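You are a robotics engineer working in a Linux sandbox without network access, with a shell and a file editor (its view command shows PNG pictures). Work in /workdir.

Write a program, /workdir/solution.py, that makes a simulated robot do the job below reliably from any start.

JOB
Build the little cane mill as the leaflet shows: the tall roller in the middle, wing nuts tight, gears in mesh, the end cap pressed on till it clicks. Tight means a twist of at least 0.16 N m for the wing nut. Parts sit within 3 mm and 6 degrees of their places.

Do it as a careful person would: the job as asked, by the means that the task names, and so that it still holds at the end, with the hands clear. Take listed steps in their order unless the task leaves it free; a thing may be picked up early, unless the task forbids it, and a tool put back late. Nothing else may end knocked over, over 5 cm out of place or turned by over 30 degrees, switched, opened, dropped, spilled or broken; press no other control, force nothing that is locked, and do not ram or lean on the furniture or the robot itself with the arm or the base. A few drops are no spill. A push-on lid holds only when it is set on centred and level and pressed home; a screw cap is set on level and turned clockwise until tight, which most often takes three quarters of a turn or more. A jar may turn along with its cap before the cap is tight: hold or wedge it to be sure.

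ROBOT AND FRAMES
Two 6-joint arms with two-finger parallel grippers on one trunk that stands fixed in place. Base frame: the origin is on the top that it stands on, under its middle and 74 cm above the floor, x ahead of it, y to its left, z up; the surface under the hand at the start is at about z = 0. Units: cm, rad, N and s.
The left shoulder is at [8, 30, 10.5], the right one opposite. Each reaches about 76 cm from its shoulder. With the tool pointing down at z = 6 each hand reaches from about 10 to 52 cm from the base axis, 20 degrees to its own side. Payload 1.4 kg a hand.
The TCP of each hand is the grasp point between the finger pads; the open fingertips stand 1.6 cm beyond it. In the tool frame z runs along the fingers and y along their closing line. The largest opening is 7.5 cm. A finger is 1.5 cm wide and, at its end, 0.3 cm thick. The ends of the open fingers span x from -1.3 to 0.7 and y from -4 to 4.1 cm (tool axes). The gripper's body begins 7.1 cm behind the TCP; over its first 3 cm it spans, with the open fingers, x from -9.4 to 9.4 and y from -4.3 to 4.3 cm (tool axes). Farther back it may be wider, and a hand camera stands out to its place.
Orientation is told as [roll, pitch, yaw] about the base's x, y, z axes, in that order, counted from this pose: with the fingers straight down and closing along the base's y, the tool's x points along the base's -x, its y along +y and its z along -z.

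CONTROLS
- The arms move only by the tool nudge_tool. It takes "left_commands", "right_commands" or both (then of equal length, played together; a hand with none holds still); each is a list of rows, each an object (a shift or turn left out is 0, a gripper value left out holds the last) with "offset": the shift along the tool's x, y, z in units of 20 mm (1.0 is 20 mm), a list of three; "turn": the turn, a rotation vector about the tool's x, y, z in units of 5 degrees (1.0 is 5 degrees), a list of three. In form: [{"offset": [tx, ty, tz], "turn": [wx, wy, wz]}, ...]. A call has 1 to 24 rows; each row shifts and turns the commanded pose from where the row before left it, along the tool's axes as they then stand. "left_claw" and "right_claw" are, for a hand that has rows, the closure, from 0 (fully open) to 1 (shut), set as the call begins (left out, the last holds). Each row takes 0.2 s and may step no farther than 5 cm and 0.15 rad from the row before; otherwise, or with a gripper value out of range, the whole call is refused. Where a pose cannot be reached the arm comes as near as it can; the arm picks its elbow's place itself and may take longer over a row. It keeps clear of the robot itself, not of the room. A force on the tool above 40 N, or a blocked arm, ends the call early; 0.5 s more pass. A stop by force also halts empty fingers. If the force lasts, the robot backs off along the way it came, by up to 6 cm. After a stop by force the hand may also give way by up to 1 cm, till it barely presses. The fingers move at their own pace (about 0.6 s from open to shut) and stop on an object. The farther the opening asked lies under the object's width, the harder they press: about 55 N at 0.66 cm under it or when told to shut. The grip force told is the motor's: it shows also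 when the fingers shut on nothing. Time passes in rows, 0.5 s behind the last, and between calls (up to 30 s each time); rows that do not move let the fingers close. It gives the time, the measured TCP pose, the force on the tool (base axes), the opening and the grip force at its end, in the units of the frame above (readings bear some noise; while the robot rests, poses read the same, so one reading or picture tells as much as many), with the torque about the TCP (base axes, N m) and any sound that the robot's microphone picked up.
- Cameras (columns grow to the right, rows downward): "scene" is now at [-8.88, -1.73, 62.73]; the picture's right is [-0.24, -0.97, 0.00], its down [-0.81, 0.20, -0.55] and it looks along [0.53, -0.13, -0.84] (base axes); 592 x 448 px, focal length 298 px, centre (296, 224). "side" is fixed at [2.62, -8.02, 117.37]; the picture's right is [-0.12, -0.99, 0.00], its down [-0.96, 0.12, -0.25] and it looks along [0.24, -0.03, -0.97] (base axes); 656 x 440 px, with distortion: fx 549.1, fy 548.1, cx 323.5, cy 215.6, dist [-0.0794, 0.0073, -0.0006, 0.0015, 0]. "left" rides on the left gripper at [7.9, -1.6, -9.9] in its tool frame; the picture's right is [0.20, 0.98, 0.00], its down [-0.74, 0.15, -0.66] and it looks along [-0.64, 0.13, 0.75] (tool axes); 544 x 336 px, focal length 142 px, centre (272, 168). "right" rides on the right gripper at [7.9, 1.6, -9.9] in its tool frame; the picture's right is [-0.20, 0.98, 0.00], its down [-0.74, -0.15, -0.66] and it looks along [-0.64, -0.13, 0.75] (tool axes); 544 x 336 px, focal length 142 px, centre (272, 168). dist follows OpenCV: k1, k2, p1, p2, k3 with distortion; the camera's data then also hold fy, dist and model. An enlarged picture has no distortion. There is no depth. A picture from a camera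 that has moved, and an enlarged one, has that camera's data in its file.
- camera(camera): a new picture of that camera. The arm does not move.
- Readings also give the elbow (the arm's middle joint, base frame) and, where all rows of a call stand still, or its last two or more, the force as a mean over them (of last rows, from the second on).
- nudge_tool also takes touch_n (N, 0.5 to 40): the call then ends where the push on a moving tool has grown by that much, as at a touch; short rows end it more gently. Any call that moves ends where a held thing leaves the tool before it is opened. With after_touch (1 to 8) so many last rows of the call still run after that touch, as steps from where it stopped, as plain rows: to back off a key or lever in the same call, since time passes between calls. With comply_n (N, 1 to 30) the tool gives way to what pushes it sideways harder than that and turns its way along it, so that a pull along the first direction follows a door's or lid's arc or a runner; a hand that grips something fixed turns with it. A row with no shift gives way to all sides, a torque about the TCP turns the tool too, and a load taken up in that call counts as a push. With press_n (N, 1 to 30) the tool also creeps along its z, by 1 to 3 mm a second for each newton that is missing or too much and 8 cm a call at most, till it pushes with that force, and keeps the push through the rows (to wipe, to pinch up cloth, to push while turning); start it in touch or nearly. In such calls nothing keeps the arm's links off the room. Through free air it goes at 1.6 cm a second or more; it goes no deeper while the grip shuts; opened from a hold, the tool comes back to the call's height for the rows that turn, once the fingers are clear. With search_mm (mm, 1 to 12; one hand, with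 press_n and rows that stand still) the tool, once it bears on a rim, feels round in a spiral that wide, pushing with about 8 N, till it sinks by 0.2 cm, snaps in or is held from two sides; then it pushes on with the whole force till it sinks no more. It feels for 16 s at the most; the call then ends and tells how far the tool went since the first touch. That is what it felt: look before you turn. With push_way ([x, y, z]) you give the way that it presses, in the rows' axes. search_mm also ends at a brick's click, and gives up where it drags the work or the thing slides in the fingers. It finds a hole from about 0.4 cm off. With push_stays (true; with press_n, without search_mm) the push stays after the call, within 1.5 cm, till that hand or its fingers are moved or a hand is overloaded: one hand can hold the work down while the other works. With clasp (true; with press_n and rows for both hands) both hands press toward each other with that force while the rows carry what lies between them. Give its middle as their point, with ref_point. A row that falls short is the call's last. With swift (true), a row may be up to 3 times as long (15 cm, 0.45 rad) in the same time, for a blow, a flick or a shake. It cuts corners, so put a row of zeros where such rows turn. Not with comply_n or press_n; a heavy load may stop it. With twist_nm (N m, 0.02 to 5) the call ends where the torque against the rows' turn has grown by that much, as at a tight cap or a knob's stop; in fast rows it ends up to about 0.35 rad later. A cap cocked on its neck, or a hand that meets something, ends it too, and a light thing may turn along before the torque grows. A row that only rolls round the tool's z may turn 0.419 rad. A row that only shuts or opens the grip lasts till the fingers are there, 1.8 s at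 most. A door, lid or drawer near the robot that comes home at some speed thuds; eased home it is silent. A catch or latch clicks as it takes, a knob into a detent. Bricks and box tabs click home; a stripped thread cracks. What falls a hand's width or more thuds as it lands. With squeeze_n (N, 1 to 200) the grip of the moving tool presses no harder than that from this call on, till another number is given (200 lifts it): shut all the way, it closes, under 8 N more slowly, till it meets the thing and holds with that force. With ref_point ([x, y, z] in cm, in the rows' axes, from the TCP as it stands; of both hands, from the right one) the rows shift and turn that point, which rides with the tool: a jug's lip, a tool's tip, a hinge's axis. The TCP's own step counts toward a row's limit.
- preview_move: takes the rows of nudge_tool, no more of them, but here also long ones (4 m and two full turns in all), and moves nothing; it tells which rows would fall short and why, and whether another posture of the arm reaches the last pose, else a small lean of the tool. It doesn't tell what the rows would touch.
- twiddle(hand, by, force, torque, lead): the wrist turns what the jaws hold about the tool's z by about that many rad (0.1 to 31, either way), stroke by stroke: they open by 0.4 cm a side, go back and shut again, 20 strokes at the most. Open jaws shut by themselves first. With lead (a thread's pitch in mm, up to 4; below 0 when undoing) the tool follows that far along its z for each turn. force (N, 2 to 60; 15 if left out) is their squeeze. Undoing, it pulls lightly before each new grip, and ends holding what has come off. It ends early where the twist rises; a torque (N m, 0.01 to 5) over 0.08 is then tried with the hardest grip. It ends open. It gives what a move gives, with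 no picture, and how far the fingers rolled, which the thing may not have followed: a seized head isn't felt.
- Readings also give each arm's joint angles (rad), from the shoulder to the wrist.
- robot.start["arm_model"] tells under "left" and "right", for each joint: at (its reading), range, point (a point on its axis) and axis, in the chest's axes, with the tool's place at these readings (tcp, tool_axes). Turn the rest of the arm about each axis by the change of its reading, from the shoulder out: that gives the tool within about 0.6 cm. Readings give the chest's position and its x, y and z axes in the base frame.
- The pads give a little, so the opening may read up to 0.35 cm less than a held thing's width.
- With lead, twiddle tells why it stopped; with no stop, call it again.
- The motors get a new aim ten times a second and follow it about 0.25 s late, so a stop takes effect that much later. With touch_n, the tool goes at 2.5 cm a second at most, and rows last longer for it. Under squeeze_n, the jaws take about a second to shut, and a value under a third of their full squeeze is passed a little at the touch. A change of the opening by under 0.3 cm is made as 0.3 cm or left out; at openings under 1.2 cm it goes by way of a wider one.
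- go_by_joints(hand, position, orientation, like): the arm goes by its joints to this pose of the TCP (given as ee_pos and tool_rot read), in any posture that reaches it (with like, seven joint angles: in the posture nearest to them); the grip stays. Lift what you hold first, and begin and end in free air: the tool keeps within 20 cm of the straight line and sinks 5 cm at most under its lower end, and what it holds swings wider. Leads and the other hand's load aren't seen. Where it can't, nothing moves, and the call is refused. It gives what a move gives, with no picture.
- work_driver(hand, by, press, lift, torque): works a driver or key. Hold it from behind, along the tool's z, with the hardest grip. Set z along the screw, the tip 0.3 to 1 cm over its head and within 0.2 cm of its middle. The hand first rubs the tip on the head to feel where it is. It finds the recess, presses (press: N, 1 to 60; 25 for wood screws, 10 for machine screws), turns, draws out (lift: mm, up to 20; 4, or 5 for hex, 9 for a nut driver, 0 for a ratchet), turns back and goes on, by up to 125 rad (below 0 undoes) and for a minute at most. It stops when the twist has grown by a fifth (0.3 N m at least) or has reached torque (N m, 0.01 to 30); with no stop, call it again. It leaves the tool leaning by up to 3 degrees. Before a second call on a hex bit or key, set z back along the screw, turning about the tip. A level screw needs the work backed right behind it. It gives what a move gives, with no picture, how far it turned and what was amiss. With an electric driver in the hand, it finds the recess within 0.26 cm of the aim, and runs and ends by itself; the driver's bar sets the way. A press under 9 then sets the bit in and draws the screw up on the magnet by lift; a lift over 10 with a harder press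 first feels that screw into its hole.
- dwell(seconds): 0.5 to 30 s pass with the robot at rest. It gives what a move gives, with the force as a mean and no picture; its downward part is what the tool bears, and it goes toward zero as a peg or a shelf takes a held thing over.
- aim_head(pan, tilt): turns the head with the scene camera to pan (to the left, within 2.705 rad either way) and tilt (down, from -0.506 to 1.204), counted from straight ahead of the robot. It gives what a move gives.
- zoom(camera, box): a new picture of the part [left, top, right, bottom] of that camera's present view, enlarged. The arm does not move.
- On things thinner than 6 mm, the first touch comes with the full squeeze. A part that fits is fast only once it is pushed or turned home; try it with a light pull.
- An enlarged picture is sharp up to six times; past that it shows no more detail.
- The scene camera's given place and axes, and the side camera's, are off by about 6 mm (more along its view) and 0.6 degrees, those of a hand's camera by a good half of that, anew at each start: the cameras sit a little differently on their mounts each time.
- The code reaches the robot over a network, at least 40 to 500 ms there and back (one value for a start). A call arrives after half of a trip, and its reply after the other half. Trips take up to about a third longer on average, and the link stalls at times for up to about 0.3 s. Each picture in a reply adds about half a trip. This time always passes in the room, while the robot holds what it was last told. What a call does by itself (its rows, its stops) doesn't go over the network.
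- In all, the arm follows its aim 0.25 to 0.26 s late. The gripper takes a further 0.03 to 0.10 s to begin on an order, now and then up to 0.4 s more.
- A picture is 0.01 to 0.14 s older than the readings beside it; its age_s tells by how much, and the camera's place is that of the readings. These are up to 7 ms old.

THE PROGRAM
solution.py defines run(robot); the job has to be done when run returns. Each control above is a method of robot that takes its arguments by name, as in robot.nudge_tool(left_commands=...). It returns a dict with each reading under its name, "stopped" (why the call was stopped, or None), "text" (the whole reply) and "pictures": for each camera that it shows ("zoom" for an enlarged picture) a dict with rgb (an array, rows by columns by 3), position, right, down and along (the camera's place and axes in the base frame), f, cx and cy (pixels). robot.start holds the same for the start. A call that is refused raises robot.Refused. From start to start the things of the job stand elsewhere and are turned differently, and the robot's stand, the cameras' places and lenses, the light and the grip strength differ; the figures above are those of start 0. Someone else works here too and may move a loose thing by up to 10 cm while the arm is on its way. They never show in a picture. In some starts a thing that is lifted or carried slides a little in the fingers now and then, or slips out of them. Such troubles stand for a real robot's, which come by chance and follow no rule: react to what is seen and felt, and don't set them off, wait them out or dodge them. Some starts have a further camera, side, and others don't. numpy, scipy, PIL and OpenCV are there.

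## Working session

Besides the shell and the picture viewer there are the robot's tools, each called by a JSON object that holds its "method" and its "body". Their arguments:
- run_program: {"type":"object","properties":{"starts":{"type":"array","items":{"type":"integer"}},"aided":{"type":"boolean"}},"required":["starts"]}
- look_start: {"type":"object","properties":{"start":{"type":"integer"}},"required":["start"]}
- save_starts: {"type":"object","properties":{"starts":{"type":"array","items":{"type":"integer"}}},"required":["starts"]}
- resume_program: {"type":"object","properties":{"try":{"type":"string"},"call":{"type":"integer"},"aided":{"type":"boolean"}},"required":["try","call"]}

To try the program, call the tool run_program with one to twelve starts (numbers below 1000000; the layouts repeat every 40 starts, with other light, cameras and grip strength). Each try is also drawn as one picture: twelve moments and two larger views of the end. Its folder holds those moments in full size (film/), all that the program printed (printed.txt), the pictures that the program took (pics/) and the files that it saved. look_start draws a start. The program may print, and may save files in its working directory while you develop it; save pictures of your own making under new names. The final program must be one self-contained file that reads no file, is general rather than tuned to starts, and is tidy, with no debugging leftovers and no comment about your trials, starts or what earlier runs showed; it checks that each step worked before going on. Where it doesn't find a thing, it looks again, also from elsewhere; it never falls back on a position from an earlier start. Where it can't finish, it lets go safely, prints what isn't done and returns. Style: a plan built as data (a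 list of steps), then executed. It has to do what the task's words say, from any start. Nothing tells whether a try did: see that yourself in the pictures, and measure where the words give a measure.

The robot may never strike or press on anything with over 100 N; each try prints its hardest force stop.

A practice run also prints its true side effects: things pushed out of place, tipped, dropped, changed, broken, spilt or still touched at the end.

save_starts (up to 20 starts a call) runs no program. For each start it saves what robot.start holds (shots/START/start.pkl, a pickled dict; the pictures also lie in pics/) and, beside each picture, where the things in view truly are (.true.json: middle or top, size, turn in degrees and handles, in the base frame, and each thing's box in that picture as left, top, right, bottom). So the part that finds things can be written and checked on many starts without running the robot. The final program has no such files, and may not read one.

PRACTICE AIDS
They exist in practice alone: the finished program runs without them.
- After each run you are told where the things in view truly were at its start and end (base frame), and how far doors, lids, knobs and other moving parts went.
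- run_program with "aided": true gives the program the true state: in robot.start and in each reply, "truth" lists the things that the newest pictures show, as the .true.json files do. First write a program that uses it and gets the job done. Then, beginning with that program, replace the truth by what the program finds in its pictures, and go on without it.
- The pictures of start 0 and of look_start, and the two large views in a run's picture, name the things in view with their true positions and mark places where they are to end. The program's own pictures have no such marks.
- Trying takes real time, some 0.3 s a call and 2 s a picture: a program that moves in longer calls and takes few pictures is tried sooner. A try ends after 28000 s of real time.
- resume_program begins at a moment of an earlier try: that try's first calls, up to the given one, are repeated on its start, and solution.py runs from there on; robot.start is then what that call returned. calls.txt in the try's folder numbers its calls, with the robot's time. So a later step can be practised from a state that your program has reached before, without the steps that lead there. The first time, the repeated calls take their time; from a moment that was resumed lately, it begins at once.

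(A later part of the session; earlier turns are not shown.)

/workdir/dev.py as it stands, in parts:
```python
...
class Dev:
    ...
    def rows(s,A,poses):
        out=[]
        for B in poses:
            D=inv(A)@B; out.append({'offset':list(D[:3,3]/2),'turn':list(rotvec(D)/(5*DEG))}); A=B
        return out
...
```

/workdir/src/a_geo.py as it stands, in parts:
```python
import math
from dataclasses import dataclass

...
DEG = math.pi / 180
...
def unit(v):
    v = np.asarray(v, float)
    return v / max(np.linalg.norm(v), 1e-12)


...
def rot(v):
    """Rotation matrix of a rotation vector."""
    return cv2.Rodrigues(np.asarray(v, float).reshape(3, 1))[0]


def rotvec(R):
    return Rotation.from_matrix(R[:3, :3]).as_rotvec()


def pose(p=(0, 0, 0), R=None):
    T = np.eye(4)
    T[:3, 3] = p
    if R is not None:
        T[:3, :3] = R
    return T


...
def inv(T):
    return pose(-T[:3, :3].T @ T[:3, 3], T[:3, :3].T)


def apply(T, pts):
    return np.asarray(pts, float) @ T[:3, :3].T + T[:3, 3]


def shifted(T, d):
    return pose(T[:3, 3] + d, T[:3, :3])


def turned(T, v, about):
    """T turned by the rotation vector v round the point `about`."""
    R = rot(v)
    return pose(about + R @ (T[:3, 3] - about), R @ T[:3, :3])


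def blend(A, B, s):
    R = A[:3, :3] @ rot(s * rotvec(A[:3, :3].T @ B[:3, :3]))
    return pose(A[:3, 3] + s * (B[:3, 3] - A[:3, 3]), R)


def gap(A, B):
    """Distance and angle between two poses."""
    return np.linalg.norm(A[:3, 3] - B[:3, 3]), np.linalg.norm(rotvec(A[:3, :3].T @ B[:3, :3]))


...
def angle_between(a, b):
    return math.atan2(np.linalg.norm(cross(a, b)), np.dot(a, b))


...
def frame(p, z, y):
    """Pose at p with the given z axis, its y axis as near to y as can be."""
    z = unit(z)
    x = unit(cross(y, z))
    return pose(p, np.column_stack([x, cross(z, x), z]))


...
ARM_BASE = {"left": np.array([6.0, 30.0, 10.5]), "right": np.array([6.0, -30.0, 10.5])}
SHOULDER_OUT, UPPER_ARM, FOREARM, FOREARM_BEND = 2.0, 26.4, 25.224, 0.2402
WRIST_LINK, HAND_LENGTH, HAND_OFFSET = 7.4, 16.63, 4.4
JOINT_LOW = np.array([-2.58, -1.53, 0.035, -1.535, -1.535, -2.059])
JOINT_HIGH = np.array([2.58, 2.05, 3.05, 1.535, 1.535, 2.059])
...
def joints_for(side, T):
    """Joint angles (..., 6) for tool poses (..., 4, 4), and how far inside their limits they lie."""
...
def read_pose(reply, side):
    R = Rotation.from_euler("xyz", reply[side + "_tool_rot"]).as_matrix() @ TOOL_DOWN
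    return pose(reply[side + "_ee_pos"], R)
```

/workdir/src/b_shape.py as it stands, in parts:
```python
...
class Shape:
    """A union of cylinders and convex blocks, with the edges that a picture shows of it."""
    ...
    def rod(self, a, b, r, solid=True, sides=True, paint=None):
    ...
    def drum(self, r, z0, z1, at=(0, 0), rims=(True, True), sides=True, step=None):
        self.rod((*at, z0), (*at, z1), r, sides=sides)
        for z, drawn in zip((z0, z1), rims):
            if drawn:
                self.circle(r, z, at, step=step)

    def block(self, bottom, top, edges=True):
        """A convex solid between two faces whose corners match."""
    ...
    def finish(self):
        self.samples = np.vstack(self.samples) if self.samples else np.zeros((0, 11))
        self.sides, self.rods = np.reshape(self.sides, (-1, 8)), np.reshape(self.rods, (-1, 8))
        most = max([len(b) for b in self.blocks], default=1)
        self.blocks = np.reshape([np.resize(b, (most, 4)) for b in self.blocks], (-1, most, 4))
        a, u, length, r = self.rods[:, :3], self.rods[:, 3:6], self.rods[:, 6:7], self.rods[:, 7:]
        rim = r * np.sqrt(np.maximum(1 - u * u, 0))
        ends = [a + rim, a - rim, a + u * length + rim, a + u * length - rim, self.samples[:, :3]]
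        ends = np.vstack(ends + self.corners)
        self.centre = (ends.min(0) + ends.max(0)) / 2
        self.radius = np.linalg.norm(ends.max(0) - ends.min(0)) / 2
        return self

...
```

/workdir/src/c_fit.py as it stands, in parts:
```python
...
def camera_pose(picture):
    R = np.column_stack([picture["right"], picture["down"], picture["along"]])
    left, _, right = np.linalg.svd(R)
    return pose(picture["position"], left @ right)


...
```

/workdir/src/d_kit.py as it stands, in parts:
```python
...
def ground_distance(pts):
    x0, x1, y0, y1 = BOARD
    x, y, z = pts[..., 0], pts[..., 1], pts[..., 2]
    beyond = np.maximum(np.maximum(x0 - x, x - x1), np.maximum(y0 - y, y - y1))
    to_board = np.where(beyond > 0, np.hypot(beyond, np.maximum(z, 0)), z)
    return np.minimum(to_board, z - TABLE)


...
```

```bash
cd /workdir; cat > src/e_arm.py <<'E'


# ---------------------------------------------------------------- the hands' and arms' bodies

OPEN = 7.5
CAMERA_BOX = {"left": (8.25, -1.7, -10.3), "right": (8.25, 1.7, -10.3)}


def finger_thickness(z):
    return float(np.interp(z, [-4.5, -2.0, 0.0, 1.6], [2.4, 1.4, 0.7, 0.3]))


def finger_shape(sign):
    """A finger in the tool's frame, with its pad at y = 0."""
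    s = Shape(0.3)
    for outline in ([(0.65, 1.6), (-0.7, 1.6), (-4.5, -2.4), (-4.5, -6.3), (0.9, -6.3)],
                    [(-4.5, -2.4), (-9.5, -4.5), (-9.5, -6.3), (-4.5, -6.3)]):
        s.block([(x, 0, z) for x, z in outline], [(x, sign * finger_thickness(z), z) for x, z in outline], False)
    return s.finish()


def palm_shape():
    s = Shape(0.3)
    s.box(-9.6, 1.0, -4.4, 4.4, -8.3, -5.3, False)
    s.drum(3.1, -19.0, -8.3, (-HAND_OFFSET, 0))
    return s.finish()


FINGER_SHAPES, PALM_SHAPE = {sign: finger_shape(sign) for sign in (1, -1)}, palm_shape()


def hand_covers(T, opening):
    fingers = [(shape, T @ pose(Y * sign * opening / 2)) for sign, shape in FINGER_SHAPES.items()]
    return fingers + [(PALM_SHAPE, T)]


@lru_cache(maxsize=None)
def hand_balls(side, opening):
    """Balls (x, y, z, radius) that fill a hand, in the tool's frame."""
    balls = []
    for z in (1.42, 1.0, 0.55, 0.05, -0.5, -1.15, -1.9, -2.75, -3.7, -4.7):
        r = finger_thickness(z) / 2
        back = np.interp(z, [-4.5, -2.4, 1.6], [-9.5, -4.5, -0.7]) + 1.1 * r
        for x in np.linspace(back, 0.7 - 0.8 * r, min(6, round((0.7 - back) / 0.45))):
            balls += [(x, sign * (opening / 2 + r), z, r) for sign in (1, -1)]
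    balls += [(x, y, -6.9, 1.7) for x in np.linspace(-8.2, -0.4, 5) for y in (-3.1, -1.0, 1.0, 3.1)]
    balls += [(-HAND_OFFSET, 0, z, 3.2) for z in (-10, -13, -16)] + [(-8, 0, -9.5, 1.7)]
    balls += [(*p, 0.9) for p in np.linspace((-0.5, 0, -11.5), CAMERA_BOX[side], 7)[:-1]]
    return np.array(balls + [(*CAMERA_BOX[side], 1.9)])


def link_ends(points, axes):
    """The thick parts of an arm as (from, to, radius)."""
    base, shoulder, elbow, bend, wrist = (points[..., i, :] for i in range(5))
    motor = wrist - 7.0 * axes[..., 4, :]
    return [(base - 8 * Z, shoulder, 4.5), (shoulder, elbow, 4.2), (elbow, bend, 4.2), (bend, motor, 3.8),
            (wrist, motor, 3.3)]


# ---------------------------------------------------------------- an arm: its errors and its moves

ERROR_SIZES = np.r_[[0.7] * 3, [0.8 * DEG] * 3, [2.0 * DEG] * 6, [0.25] * 3, [0.35 * DEG] * 3, [0.5 * DEG] * 3]


class Trouble(Exception):
    """A step went otherwise than planned."""


class Link:
    """The robot, with its latest readings."""

    def __init__(self, robot):
        self.robot, self.last = robot, robot.start

    def call(self, name, **arguments):
        try:
            reply = getattr(self.robot, name)(**arguments)
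        except self.robot.Refused as refusal:
            raise Trouble(f"{name} was refused: {refusal}") from refusal
        if "left_ee_pos" in reply:
            self.last = reply
        return reply


def rows_through(poses):
    steps = [inv(A) @ B for A, B in zip(poses, poses[1:])]
    return [{"offset": (D[:3, 3] / 2).tolist(), "turn": (rotvec(D) / (5 * DEG)).tolist()} for D in steps]


class Arm:
    """One arm. Its methods take true poses in the world; the readings differ from those by
    errors of its stand, joints and camera mount, which it learns from pictures of the mill."""

    def __init__(self, link, side):
        self.link, self.side = link, side
        self.stand = np.eye(4)
        self.drawn_mount = inv(self.read()) @ camera_pose(link.robot.start["pictures"][side])
        self.errors, self.sights = np.zeros(len(ERROR_SIZES)), []
        self.held, self.in_hand, self.asked_opening = None, None, OPEN

    # ---- where it is

    def read(self):
        return read_pose(self.link.last, self.side)

    @property
    def q(self):
        return joints_for(self.side, self.read())[0]

    @property
    def opening(self):
        return float(self.link.last[self.side + "_grip_width"])

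    @property
    def base(self):
        e = self.errors
        return self.stand @ shifted(turned(np.eye(4), e[3:6], ARM_BASE[self.side]), e[:3])

    @property
    def mount(self):
        return self.drawn_mount @ pose(self.errors[12:15], rot(self.errors[15:18]))

    def _slack(self, q):
        """By how much the true joint angles exceed the readings: offsets, and sag under the arm's weight."""
        lean = np.sin(np.cumsum(q[..., 1:4], -1) - [0, FOREARM_BEND, FOREARM_BEND])
        load = np.cumsum((lean * [1.0, 0.6, 0.2])[..., ::-1], -1)[..., ::-1]
        slack = np.broadcast_to(self.errors[6:12], q.shape).copy()
        slack[..., 1:4] += load * self.errors[18:21]
        return slack

    def chain(self, q):
        points, axes, T = chain(self.side, q + self._slack(q))
        base = self.base
        return apply(base, points), axes @ base[:3, :3].T, base @ T

    def tool_at(self, q):
        return self.chain(np.asarray(q, float))[2]

    @property
    def tool(self):
        return self.tool_at(self.q)

    def joints(self, T):
        """The readings at which the tool has these poses, and how far inside the limits they lie."""
        true, room = joints_for(self.side, inv(self.base) @ T)
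        q = true - self._slack(true - self._slack(true))
        room = np.minimum(room, np.minimum(q - JOINT_LOW, JOINT_HIGH - q).min(-1))
        return q, np.minimum(room, q[..., 2] - FOREARM_BEND - 0.25)

    def covers(self):
        """The arm as things that hide others in a picture."""
        points, axes, T = self.chain(self.q)
        links = Shape()
        for a, b, r in link_ends(points, axes):
            along = 0.8 * r * unit(b - a)
            links.rod(a - along, b + along, r + 0.8)
        box = apply(T, CAMERA_BOX[self.side])
        links.rod(apply(T, (-1, 0, -11.5)), box, 1.0)
        links.rod(box - 1.6 * T[:3, 2], box + 1.6 * T[:3, 2], 1.8)
        return [(links.finish(), np.eye(4))] + hand_covers(T, self.opening)

    def learn(self, q, C, about, cov):
        """Take in that the camera was seen at C at these readings; cov is that of a twist round `about`."""
        floor = np.diag([0.06] * 3 + [0.12 * DEG] * 3) ** 2
        self.sights.append((q, C, about, np.linalg.inv(np.linalg.cholesky(cov + floor))))
        qs, seen, abouts, whiten = (np.array(column) for column in zip(*self.sights))
        unseen = np.linalg.inv(seen)

        def misfit(x):
            self.errors = x * ERROR_SIZES
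            D = self.tool_at(qs) @ self.mount @ unseen
            shift = np.einsum("nij,nj->ni", D[:, :3, :3], abouts) + D[:, :3, 3] - abouts
            twist = np.hstack([shift, Rotation.from_matrix(D[:, :3, :3]).as_rotvec()])
            return np.r_[np.einsum("nij,nj->ni", whiten, twist).ravel(), x]

        best = optimize.least_squares(misfit, self.errors / ERROR_SIZES, loss="soft_l1", f_scale=2.0, max_nfev=12)
        misfit(best.x)

    # ---- moving

    def send(self, rows, opening=None, **options):
        """Play rows; returns the last reply. Ends at the first call that is stopped."""
        if opening is not None:
            self.asked_opening = opening
            options[self.side + "_claw"] = float(np.clip(1 - opening / OPEN, 0, 1))
        for first in range(0, len(rows), 24):
            reply = self.link.call("nudge_tool", **{self.side + "_commands": rows[first:first + 24]}, **options)
            if reply["stopped"]:
                break
        return reply

    def rows_along(self, path, pace=1.0):
        """Rows for a path of joint readings, slower near its ends and corners."""
        poses = [chain(self.side, path[0])[2]]
        for a, b in zip(path, path[1:]):
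            T = chain(self.side, np.linspace(a, b, 41))[2]
            turn = Rotation.from_matrix(T[:-1, :3, :3].transpose(0, 2, 1) @ T[1:, :3, :3]).magnitude()
            effort = np.maximum(np.linalg.norm(np.diff(T[:, :3, 3], axis=0), axis=1) / 4.2, turn / 0.14)
            done = np.r_[0, np.cumsum(effort / pace + 1e-9)]
            count = math.ceil(done[-1] + 1.0)
            speed = np.minimum(np.minimum(np.arange(count) + 1, np.arange(count, 0, -1)) / 2, 1)
            shares = np.interp(np.cumsum(speed) / speed.sum() * done[-1], done, np.linspace(0, 1, 41))
            poses += list(chain(self.side, a + np.outer(shares, b - a))[2])
        return rows_through(poses)

    def follow(self, path, opening=None, pace=1.0):
        reply = self.send(self.rows_along(path, pace), opening)
        if reply["stopped"] or gap(self.read(), chain(self.side, path[-1])[2])[0] > 2.0:
            raise Trouble(f"the {self.side} arm fell short of its way ({reply['stopped']})")

    def rows_to(self, targets, step=1.5):
        """Rows along straight lines through true poses."""
        poses, A = [self.read()], self.tool
        for B in targets:
            far, turn = gap(A, B)
            count = max(1, math.ceil(max(far / step, turn / 0.12)))
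            line = np.array([blend(A, B, (i + 1) / count) for i in range(count)])
            poses += list(chain(self.side, self.joints(line)[0])[2])
            A = B
        return rows_through(poses)

    def glide(self, *targets, step=1.5, **options):
        return self.send(self.rows_to(targets, step), **options)

    def settle(self, T, within=0.06, tries=3):
        """Correct the pose till the readings agree with T."""
        for _ in range(tries):
            far, turn = gap(self.tool, T)
            if far < within and turn < 5 * within * DEG + 0.2 * DEG:
                return
            self.glide(T)

    def set_opening(self, opening, **options):
        return self.send([{}], opening, **options)
E
sed -i 's/^from dataclasses import dataclass$/from dataclasses import dataclass\nfrom functools import lru_cache/' src/a_geo.py
cat > src/f_world.py <<'E'


# ---------------------------------------------------------------- what stands where, and room to move

FAR = 3.0


@dataclass(eq=False)
class Part:
    kind: Kind
    T: np.ndarray
    seat: np.ndarray = None

    @property
    def middle(self):
        return apply(self.T, self.kind.middle)

    @property
    def tilt(self):
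        return angle_between(self.T[:3, 2], Z)


class World:
    def __init__(self):
        self.parts, self.arms = [], {}
        self.fixtures = [(FOOT_SHAPE, np.eye(4)), (BOARD_SHAPE, np.eye(4))]
        self.stand = []

    def loose(self, kind=None):
        return [p for p in self.parts if p.seat is None and (kind is None or p.kind is kind)]

    def solids(self, without=()):
        """Everything but the arms, as (shape, pose) pairs."""
        held = [arm.held for arm in self.arms.values()]
        return self.fixtures + [(p.kind.solid, p.T) for p in self.parts if p not in without and p not in held]

    def distance(self, pts, solids, reach=FAR):
        """How far points (n, 3) lie from the ground and the solids; true up to `reach` (a number or one each)."""
        best = ground_distance(pts)
        if not len(pts):
            return best
        low, high, most = pts.min(0), pts.max(0), np.max(reach)
        reach = np.broadcast_to(reach, len(pts))
        for shape, T in solids:
            centre, half = apply(T, shape.centre), np.abs(T[:3, :3]) @ shape.half
            if (centre + half + most < low).any() or (centre - half - most > high).any():
                continue
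            near = np.flatnonzero(pts[:, 2] < centre[2] + half[2] + reach)
            for axis in (1, 0):
                near = near[abs(pts[near, axis] - centre[axis]) < half[axis] + reach[near]]
            for some in np.array_split(near, len(near) // 20000 + 1) if len(near) else ():
                best[some] = np.minimum(best[some], shape.distance(apply(inv(T), pts[some])))
        return best

    def clearance(self, T, balls, solids, reach=FAR):
        """For each pose (n, 4, 4) of a set of balls, the least gap between them and the solids."""
        pts = balls[:, :3] @ T[:, :3, :3].transpose(0, 2, 1) + T[:, None, :3, 3]
        radii = np.tile(balls[:, 3], len(T))
        gaps = self.distance(pts.reshape(-1, 3), solids, radii + reach) - radii
        return np.minimum(gaps.reshape(len(T), len(balls)).min(1, initial=reach), reach)

    def arm_clearance(self, arm, q, opening, without=(), load=None, reach=FAR):
        """For readings (n, 6), the least gap round the arm, its hand and the balls that it carries."""
        points, axes, T = arm.chain(q)
        solids = self.solids(without) + self.stand
        balls = hand_balls(arm.side, round(opening, 1))
        gaps = self.clearance(T, balls if load is None else np.vstack([balls, load]), solids, reach)
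        ends = link_ends(points, axes)
        for (a, b, r), count in zip(ends[2:], (5, 3, 3)):
            pts = np.linspace(a, b, count).reshape(-1, 3)
            gaps = np.minimum(gaps, self.distance(pts, solids, r + reach).reshape(count, -1).min(0) - r)
        outer = np.array([CAMERA_BOX[arm.side], (0, 0, 0), (-8, 3, -6.5), (-8, -3, -6.5), (0, 4, -6), (0, -4, -6)])
        outer = outer @ T[:, :3, :3].transpose(0, 2, 1) + T[:, None, :3, 3]
        for a, b, r in ends[:2]:
            along, off = (b - a)[:, None], outer - a[:, None]
            share = np.clip((off * along).sum(-1) / (along * along).sum(-1), 0, 1)
            gaps = np.minimum(gaps, np.linalg.norm(off - share[..., None] * along, axis=-1).min(1) - r - 3.0)
        return gaps

    def find_path(self, arm, goal, opening):
        """Joint readings from where the arm is to the goal, clear of everything."""
        start, load = arm.q, None
        if arm.held:
            load = np.column_stack([apply(arm.in_hand, arm.held.kind.skin[::2]), np.full(len(arm.held.kind.skin[::2]), 0.1)])
        ends = np.array([start, goal])
        end_gaps, end_places = self.arm_clearance(arm, ends, opening, load=load), arm.tool_at(ends)[:, :3, 3]

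        def length(a, b):
            return float(np.linalg.norm((a - b) * [45, 45, 35, 20, 18, 8]))

        def free(a, b):
            q = np.linspace(a, b, math.ceil(length(a, b) / 1.2) + 2)
            away = np.linalg.norm(arm.tool_at(q)[:, None, :3, 3] - end_places, axis=-1)
            needed = np.minimum((0.8 * end_gaps - 0.1 + 0.3 * away).min(1), 2.2)
            return bool((self.arm_clearance(arm, q, opening, load=load) > needed).all())

        def raised(q, count, spread):
            lifts = rng.uniform(0, 1, (count, 1)) * [0, -0.5, -0.15, 0.1, 0, 0]
            vias = np.clip(q + lifts + rng.normal(0, spread, (count, 6)), JOINT_LOW + 0.1, JOINT_HIGH - 0.1)
            vias[:, 2] = np.maximum(vias[:, 2], 0.6)
            roomy = self.arm_clearance(arm, vias, opening, load=load) > 2.3
            return [q] + [via for via in sorted(vias[roomy], key=lambda v: length(q, v))[:14] if free(q, via)]

        if free(start, goal):
            return [start, goal]
        rng = np.random.default_rng(1)
        for count, spread in ((12, 0.04), (40, 0.15), (80, 0.35)):
            firsts, lasts = raised(start, count, spread), raised(goal, count, spread)
            pairs = sorted(((a, b) for a in firsts for b in lasts),
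                           key=lambda ab: length(start, ab[0]) + length(*ab) + length(ab[1], goal))
            for a, b in pairs[1:]:
                if free(a, b):
                    return [start] + [q for q in (a, b) if q is not start and q is not goal] + [goal]
        raise Trouble(f"no free way for the {arm.side} arm")
E
python - <<'E'
s=open('/workdir/src/b_shape.py').read()
s=s.replace("""        self.centre = (ends.min(0) + ends.max(0)) / 2
        self.radius = np.linalg.norm(ends.max(0) - ends.min(0)) / 2
""","""        self.centre, self.half = (ends.min(0) + ends.max(0)) / 2, (ends.max(0) - ends.min(0)) / 2
        self.radius = np.linalg.norm(self.half)
""")
open('/workdir/src/b_shape.py','w').write(s)
E
```

```text
(no output)
```

```bash
cd /workdir && ls && wc -l src/*.py && cat src/a_geo.py src/b_shape.py
```

```text
dev.py
exp
lib.py
mont.py
pics
runs
shots
solution.py
src
start0
tmp
truth.py
  174 src/a_geo.py
  152 src/b_shape.py
  244 src/c_fit.py
  254 src/d_kit.py
  234 src/e_arm.py
  114 src/f_world.py
 1172 total
import math
from dataclasses import dataclass
from functools import lru_cache

import cv2
import numpy as np
from scipy import ndimage, optimize, spatial
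from scipy.spatial.transform import Rotation

# ---------------------------------------------------------------- rigid motions (cm, rad)

X, Y, Z = np.eye(3)
DEG = math.pi / 180
TOOL_DOWN = np.diag([-1.0, 1.0, -1.0])


def unit(v):
    v = np.asarray(v, float)
    return v / max(np.linalg.norm(v), 1e-12)


def cross(a, b):
    a, b = np.asarray(a, float), np.asarray(b, float)
    return a[..., [1, 2, 0]] * b[..., [2, 0, 1]] - a[..., [2, 0, 1]] * b[..., [1, 2, 0]]


def rot(v):
    """Rotation matrix of a rotation vector."""
    return cv2.Rodrigues(np.asarray(v, float).reshape(3, 1))[0]


def rotvec(R):
    return Rotation.from_matrix(R[:3, :3]).as_rotvec()


def pose(p=(0, 0, 0), R=None):
    T = np.eye(4)
    T[:3, 3] = p
    if R is not None:
        T[:3, :3] = R
    return T


def spin(angle):
    return pose(R=rot(Z * angle))


def inv(T):
    return pose(-T[:3, :3].T @ T[:3, 3], T[:3, :3].T)


def apply(T, pts):
    return np.asarray(pts, float) @ T[:3, :3].T + T[:3, 3]


def shifted(T, d):
    return pose(T[:3, 3] + d, T[:3, :3])


def turned(T, v, about):
    """T turned by the rotation vector v round the point `about`."""
    R = rot(v)
    return pose(about + R @ (T[:3, 3] - about), R @ T[:3, :3])


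def blend(A, B, s):
    R = A[:3, :3] @ rot(s * rotvec(A[:3, :3].T @ B[:3, :3]))
    return pose(A[:3, 3] + s * (B[:3, 3] - A[:3, 3]), R)


def gap(A, B):
    """Distance and angle between two poses."""
    return np.linalg.norm(A[:3, 3] - B[:3, 3]), np.linalg.norm(rotvec(A[:3, :3].T @ B[:3, :3]))


def swing(a, b):
    """The shortest rotation vector that takes direction a to b."""
    axis = cross(a, b)
    if np.linalg.norm(axis) < 1e-9 and np.dot(a, b) < 0:
        return math.pi * unit(cross(a, X if abs(a[0]) < 0.9 else Y))
    return unit(axis) * math.atan2(np.linalg.norm(axis), np.dot(a, b))


def angle_between(a, b):
    return math.atan2(np.linalg.norm(cross(a, b)), np.dot(a, b))


def wrap(angle, period=2 * math.pi):
    return (angle + period / 2) % period - period / 2


def heading(v):
    return math.atan2(v[1], v[0])


def frame(p, z, y):
    """Pose at p with the given z axis, its y axis as near to y as can be."""
    z = unit(z)
    x = unit(cross(y, z))
    return pose(p, np.column_stack([x, cross(z, x), z]))


# ---------------------------------------------------------------- the arms' kinematics

ARM_BASE = {"left": np.array([6.0, 30.0, 10.5]), "right": np.array([6.0, -30.0, 10.5])}
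SHOULDER_OUT, UPPER_ARM, FOREARM, FOREARM_BEND = 2.0, 26.4, 25.224, 0.2402
WRIST_LINK, HAND_LENGTH, HAND_OFFSET = 7.4, 16.63, 4.4
JOINT_LOW = np.array([-2.58, -1.53, 0.035, -1.535, -1.535, -2.059])
JOINT_HIGH = np.array([2.58, 2.05, 3.05, 1.535, 1.535, 2.059])


def _turns(axis, a):
    R = np.zeros(np.shape(a) + (3, 3))
    i, j = (axis + 1) % 3, (axis + 2) % 3
    R[..., axis, axis] = 1
    R[..., i, i] = R[..., j, j] = np.cos(a)
    R[..., j, i] = np.sin(a)
    R[..., i, j] = -np.sin(a)
    return R


def chain(side, q):
    """Joint points (..., 6, 3), joint axes (..., 6, 3) and the tool pose (..., 4, 4)."""
    q = np.asarray(q, float)
    R1 = _turns(2, q[..., 0])
    out, across = R1[..., 0], R1[..., 1]
    up = np.broadcast_to(Z, out.shape)

    def along(angle):
        return out * np.sin(angle)[..., None] + up * np.cos(angle)[..., None]

    pitch = q[..., 1] + q[..., 2] + q[..., 3]
    base = np.broadcast_to(ARM_BASE[side], out.shape)
    shoulder = base + SHOULDER_OUT * out
    elbow = shoulder + UPPER_ARM * along(q[..., 1])
    bend = elbow + FOREARM * along(q[..., 1] + q[..., 2] - FOREARM_BEND)
    wrist = bend + WRIST_LINK * along(pitch)
    R4 = R1 @ _turns(1, pitch)
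    R = R4 @ _turns(0, q[..., 4]) @ _turns(2, q[..., 5])
    T = np.zeros(q.shape[:-1] + (4, 4))
    T[..., :3, :3], T[..., 3, 3] = R, 1
    T[..., :3, 3] = wrist + HAND_LENGTH * R[..., 2] + HAND_OFFSET * R[..., 0]
    points = np.stack([base, shoulder, elbow, bend, wrist, wrist], -2)
    axes = np.stack([up, across, across, across, R4[..., 0], R[..., 2]], -2)
    return points, axes, T


def joints_for(side, T):
    """Joint angles (..., 6) for tool poses (..., 4, 4), and how far inside their limits they lie."""
    x, z = T[..., :3, 0], T[..., :3, 2]
    w = T[..., :3, 3] - HAND_LENGTH * z - HAND_OFFSET * x - ARM_BASE[side]
    q1 = np.arctan2(w[..., 1], w[..., 0])
    c, s = np.cos(q1), np.sin(q1)
    pitch = np.arctan2(z[..., 0] * c + z[..., 1] * s, z[..., 2]) % (2 * math.pi)
    pitch = np.where(pitch > 5.5, pitch - 2 * math.pi, pitch)
    q5 = np.arcsin(np.clip(z[..., 0] * s - z[..., 1] * c, -1, 1))
    r = np.hypot(w[..., 0], w[..., 1]) - SHOULDER_OUT - WRIST_LINK * np.sin(pitch)
    h = w[..., 2] - WRIST_LINK * np.cos(pitch)
    fold = (r * r + h * h - UPPER_ARM ** 2 - FOREARM ** 2) / (2 * UPPER_ARM * FOREARM)
    knee = np.arccos(np.clip(fold, -1, 1))
    q2 = np.arctan2(r, h) - np.arctan2(FOREARM * np.sin(knee), UPPER_ARM + FOREARM * np.cos(knee))
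    q3 = knee + FOREARM_BEND
    R5 = _turns(2, q1) @ _turns(1, pitch) @ _turns(0, q5)
    q6 = np.arctan2((R5[..., 1] * x).sum(-1), (R5[..., 0] * x).sum(-1))
    q = np.stack([q1, q2, q3, pitch - q2 - q3, q5, q6], -1)
    room = np.minimum(q - JOINT_LOW, JOINT_HIGH - q).min(-1)
    return q, np.minimum(room, np.where(fold < 1, knee - 0.25, -fold))


def read_pose(reply, side):
    R = Rotation.from_euler("xyz", reply[side + "_tool_rot"]).as_matrix() @ TOOL_DOWN
    return pose(reply[side + "_ee_pos"], R)


# ---------------------------------------------------------------- shapes: solids and their edges

GREY, COLOURED, OUTLINE = 0, 1, 2
CHANNEL_WEIGHTS = np.array([[1.0, 1.0, 1.0], [0.45, 1.6, 1.6], [0.1, 1.8, 0.6]], np.float32)


class Shape:
    """A union of cylinders and convex blocks, with the edges that a picture shows of it."""

    def __init__(self, step=0.12, paint=GREY):
        self.step, self.paint = step, paint
        self.samples, self.sides, self.rods, self.blocks, self.corners = [], [], [], [], []

    def _add(self, pts, dirs, paint=None, mouth=(0, 0, 0, 0)):
        tail = np.tile([*mouth, self.paint if paint is None else paint], (len(pts), 1))
        self.samples.append(np.hstack([pts, np.broadcast_to(dirs, pts.shape), tail]))

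    def line(self, a, b, paint=None):
        a, b = np.asarray(a, float), np.asarray(b, float)
        n = max(1, round(np.linalg.norm(b - a) / self.step))
        self._add(a + np.outer((np.arange(n) + 0.5) / n, b - a), unit(b - a), paint)

    def loop(self, pts, paint=None):
        for a, b in zip(pts, np.roll(pts, -1, 0)):
            self.line(a, b, paint)

    def circle(self, r, z, at=(0, 0), mouth=None, step=None):
        """A round edge; with mouth = (radius, z) it lies in a recess and shows only through that."""
        n = max(16, round(2 * math.pi * r / (step or self.step)))
        a = (np.arange(n) + 0.5) * 2 * math.pi / n
        c, s = np.cos(a), np.sin(a)
        pts = np.column_stack([at[0] + r * c, at[1] + r * s, np.full(n, z)])
        self._add(pts, np.column_stack([-s, c, 0 * a]), None, (*at, mouth[1], mouth[0]) if mouth else (0, 0, 0, 0))

    def rod(self, a, b, r, solid=True, sides=True, paint=None):
        a, b = np.asarray(a, float), np.asarray(b, float)
        u, length = unit(b - a), np.linalg.norm(b - a)
        if solid:
            self.rods.append([*a, *u, length, r])
        if sides:
            n = max(1, round(length / self.step))
            for s in (np.arange(n) + 0.5) / n:
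                self.sides.append([*(a + s * (b - a)), *u, r, self.paint if paint is None else paint])

    def drum(self, r, z0, z1, at=(0, 0), rims=(True, True), sides=True, step=None):
        self.rod((*at, z0), (*at, z1), r, sides=sides)
        for z, drawn in zip((z0, z1), rims):
            if drawn:
                self.circle(r, z, at, step=step)

    def block(self, bottom, top, edges=True):
        """A convex solid between two faces whose corners match."""
        bottom, top = np.asarray(bottom, float), np.asarray(top, float)
        corners = np.vstack([bottom, top])
        planes = np.unique(np.round(spatial.ConvexHull(corners).equations, 4), axis=0)
        self.blocks.append(planes)
        self.corners.append(corners)
        if edges:
            self.loop(bottom)
            self.loop(top)
            for a, b in zip(bottom, top):
                self.line(a, b)

    def prism(self, outline, z0, z1, edges=True):
        self.block([(*p, z0) for p in outline], [(*p, z1) for p in outline], edges)

    def box(self, x0, x1, y0, y1, z0, z1, edges=True):
        self.prism([(x0, y0), (x1, y0), (x1, y1), (x0, y1)], z0, z1, edges)

    def finish(self):
        self.samples = np.vstack(self.samples) if self.samples else np.zeros((0, 11))
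        self.sides, self.rods = np.reshape(self.sides, (-1, 8)), np.reshape(self.rods, (-1, 8))
        most = max([len(b) for b in self.blocks], default=1)
        self.blocks = np.reshape([np.resize(b, (most, 4)) for b in self.blocks], (-1, most, 4))
        a, u, length, r = self.rods[:, :3], self.rods[:, 3:6], self.rods[:, 6:7], self.rods[:, 7:]
        rim = r * np.sqrt(np.maximum(1 - u * u, 0))
        ends = [a + rim, a - rim, a + u * length + rim, a + u * length - rim, self.samples[:, :3]]
        ends = np.vstack(ends + self.corners)
        self.centre, self.half = (ends.min(0) + ends.max(0)) / 2, (ends.max(0) - ends.min(0)) / 2
        self.radius = np.linalg.norm(self.half)
        return self

    def crossed(self, start, way, grow=-0.03, ahead=1.0):
        """Which of the rays start + t * way, 0 < t < ahead, pass through the solid."""
        hit = np.zeros(len(start), bool)
        if len(self.rods):
            a, u, length, r = self.rods[:, :3], self.rods[:, 3:6], self.rods[:, 6], self.rods[:, 7] + grow
            oz, dz = start @ u.T - (a * u).sum(1), way @ u.T
            dz = np.where(abs(dz) < 1e-9, 1e-9, dz)
            A = np.maximum((way * way).sum(1)[:, None] - dz * dz, 1e-9)
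            B = (start * way).sum(1)[:, None] - way @ a.T - oz * dz
            C = (start * start).sum(1)[:, None] - 2 * start @ a.T + (a * a).sum(1) - oz * oz - r * r
            root = np.sqrt(np.maximum(B * B - A * C, 0))
            t0, t1 = (-grow - oz) / dz, (length + grow - oz) / dz
            enter = np.maximum(np.maximum((-B - root) / A, np.minimum(t0, t1)), 0)
            leave = np.minimum(np.minimum((-B + root) / A, np.maximum(t0, t1)), ahead)
            hit |= (enter < leave).any(1)
        if len(self.blocks):
            normals = self.blocks[..., :3].reshape(-1, 3)
            size = (len(start),) + self.blocks.shape[:2]
            out = (start @ normals.T).reshape(size) + self.blocks[..., 3] - grow
            rate = (way @ normals.T).reshape(size)
            rate = np.where(abs(rate) < 1e-9, 1e-9, rate)
            t = -out / rate
            enter = np.where(rate < 0, t, 0).max(2)
            leave = np.where(rate > 0, t, ahead).min(2)
            hit |= (np.maximum(enter, 0) < np.minimum(leave, ahead)).any(1)
        return hit

    def distance(self, pts):
        """How far points lie from the solid (for blocks, at least how far); negative inside."""
        best = np.full(len(pts), np.inf)
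        if len(self.rods):
            a, u, length, r = self.rods[:, :3], self.rods[:, 3:6], self.rods[:, 6], self.rods[:, 7]
            z = pts @ u.T - (a * u).sum(1)
            square = (pts * pts).sum(1)[:, None] - 2 * pts @ a.T + (a * a).sum(1) - z * z
            side, end = np.sqrt(np.maximum(square, 0)) - r, np.maximum(-z, z - length)
            d = np.hypot(np.maximum(side, 0), np.maximum(end, 0)) + np.minimum(np.maximum(side, end), 0)
            best = d.min(1)
        if len(self.blocks):
            out = (pts @ self.blocks[..., :3].reshape(-1, 3).T).reshape((len(pts),) + self.blocks.shape[:2])
            best = np.minimum(best, (out + self.blocks[..., 3]).max(2).min(1))
        return best

    def edges_from(self, eye, thin=1):
        """Points, directions and paints of the edges that an eye (in the shape's frame) sees."""
        S, rods = self.samples[::thin], self.sides[::thin]
        pts, dirs, paints = S[:, :3], S[:, 3:6], S[:, 10]
        start, seen = pts.copy(), np.ones(len(S), bool)
        deep = S[:, 9] > 0
        if deep.any():
            way = eye - pts[deep]
            t = (S[deep, 8] - pts[deep, 2]) / np.where(abs(way[:, 2]) < 1e-6, 1e-6, way[:, 2])
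            start[deep] += t[:, None] * way
            seen[deep] = (t > 0) & (np.linalg.norm(start[deep, :2] - S[deep, 6:8], axis=1) < S[deep, 9])
        if len(rods):
            u, r = rods[:, 3:6], rods[:, 6:7]
            e = eye - rods[:, :3]
            e -= (e * u).sum(1)[:, None] * u
            far = np.maximum(np.linalg.norm(e, axis=1)[:, None], 1e-6)
            k = np.minimum(r / far, 1)
            near, aside = rods[:, :3] + r * k * e / far, r * np.sqrt(1 - k * k) * cross(u, e / far)
            limbs = np.vstack([near + aside, near - aside])
            pts, start = np.vstack([pts, limbs]), np.vstack([start, limbs])
            dirs, paints = np.vstack([dirs, u, u]), np.hstack([paints, rods[:, 7], rods[:, 7]])
            seen = np.hstack([seen, k[:, 0] < 1, k[:, 0] < 1])
        seen &= ~self.crossed(start, eye - start)
        rim = seen & (paints == OUTLINE)
        seen[rim] = ~self.crossed(pts[rim], pts[rim] - eye)
        return pts[seen], dirs[seen], paints[seen].astype(int)
```

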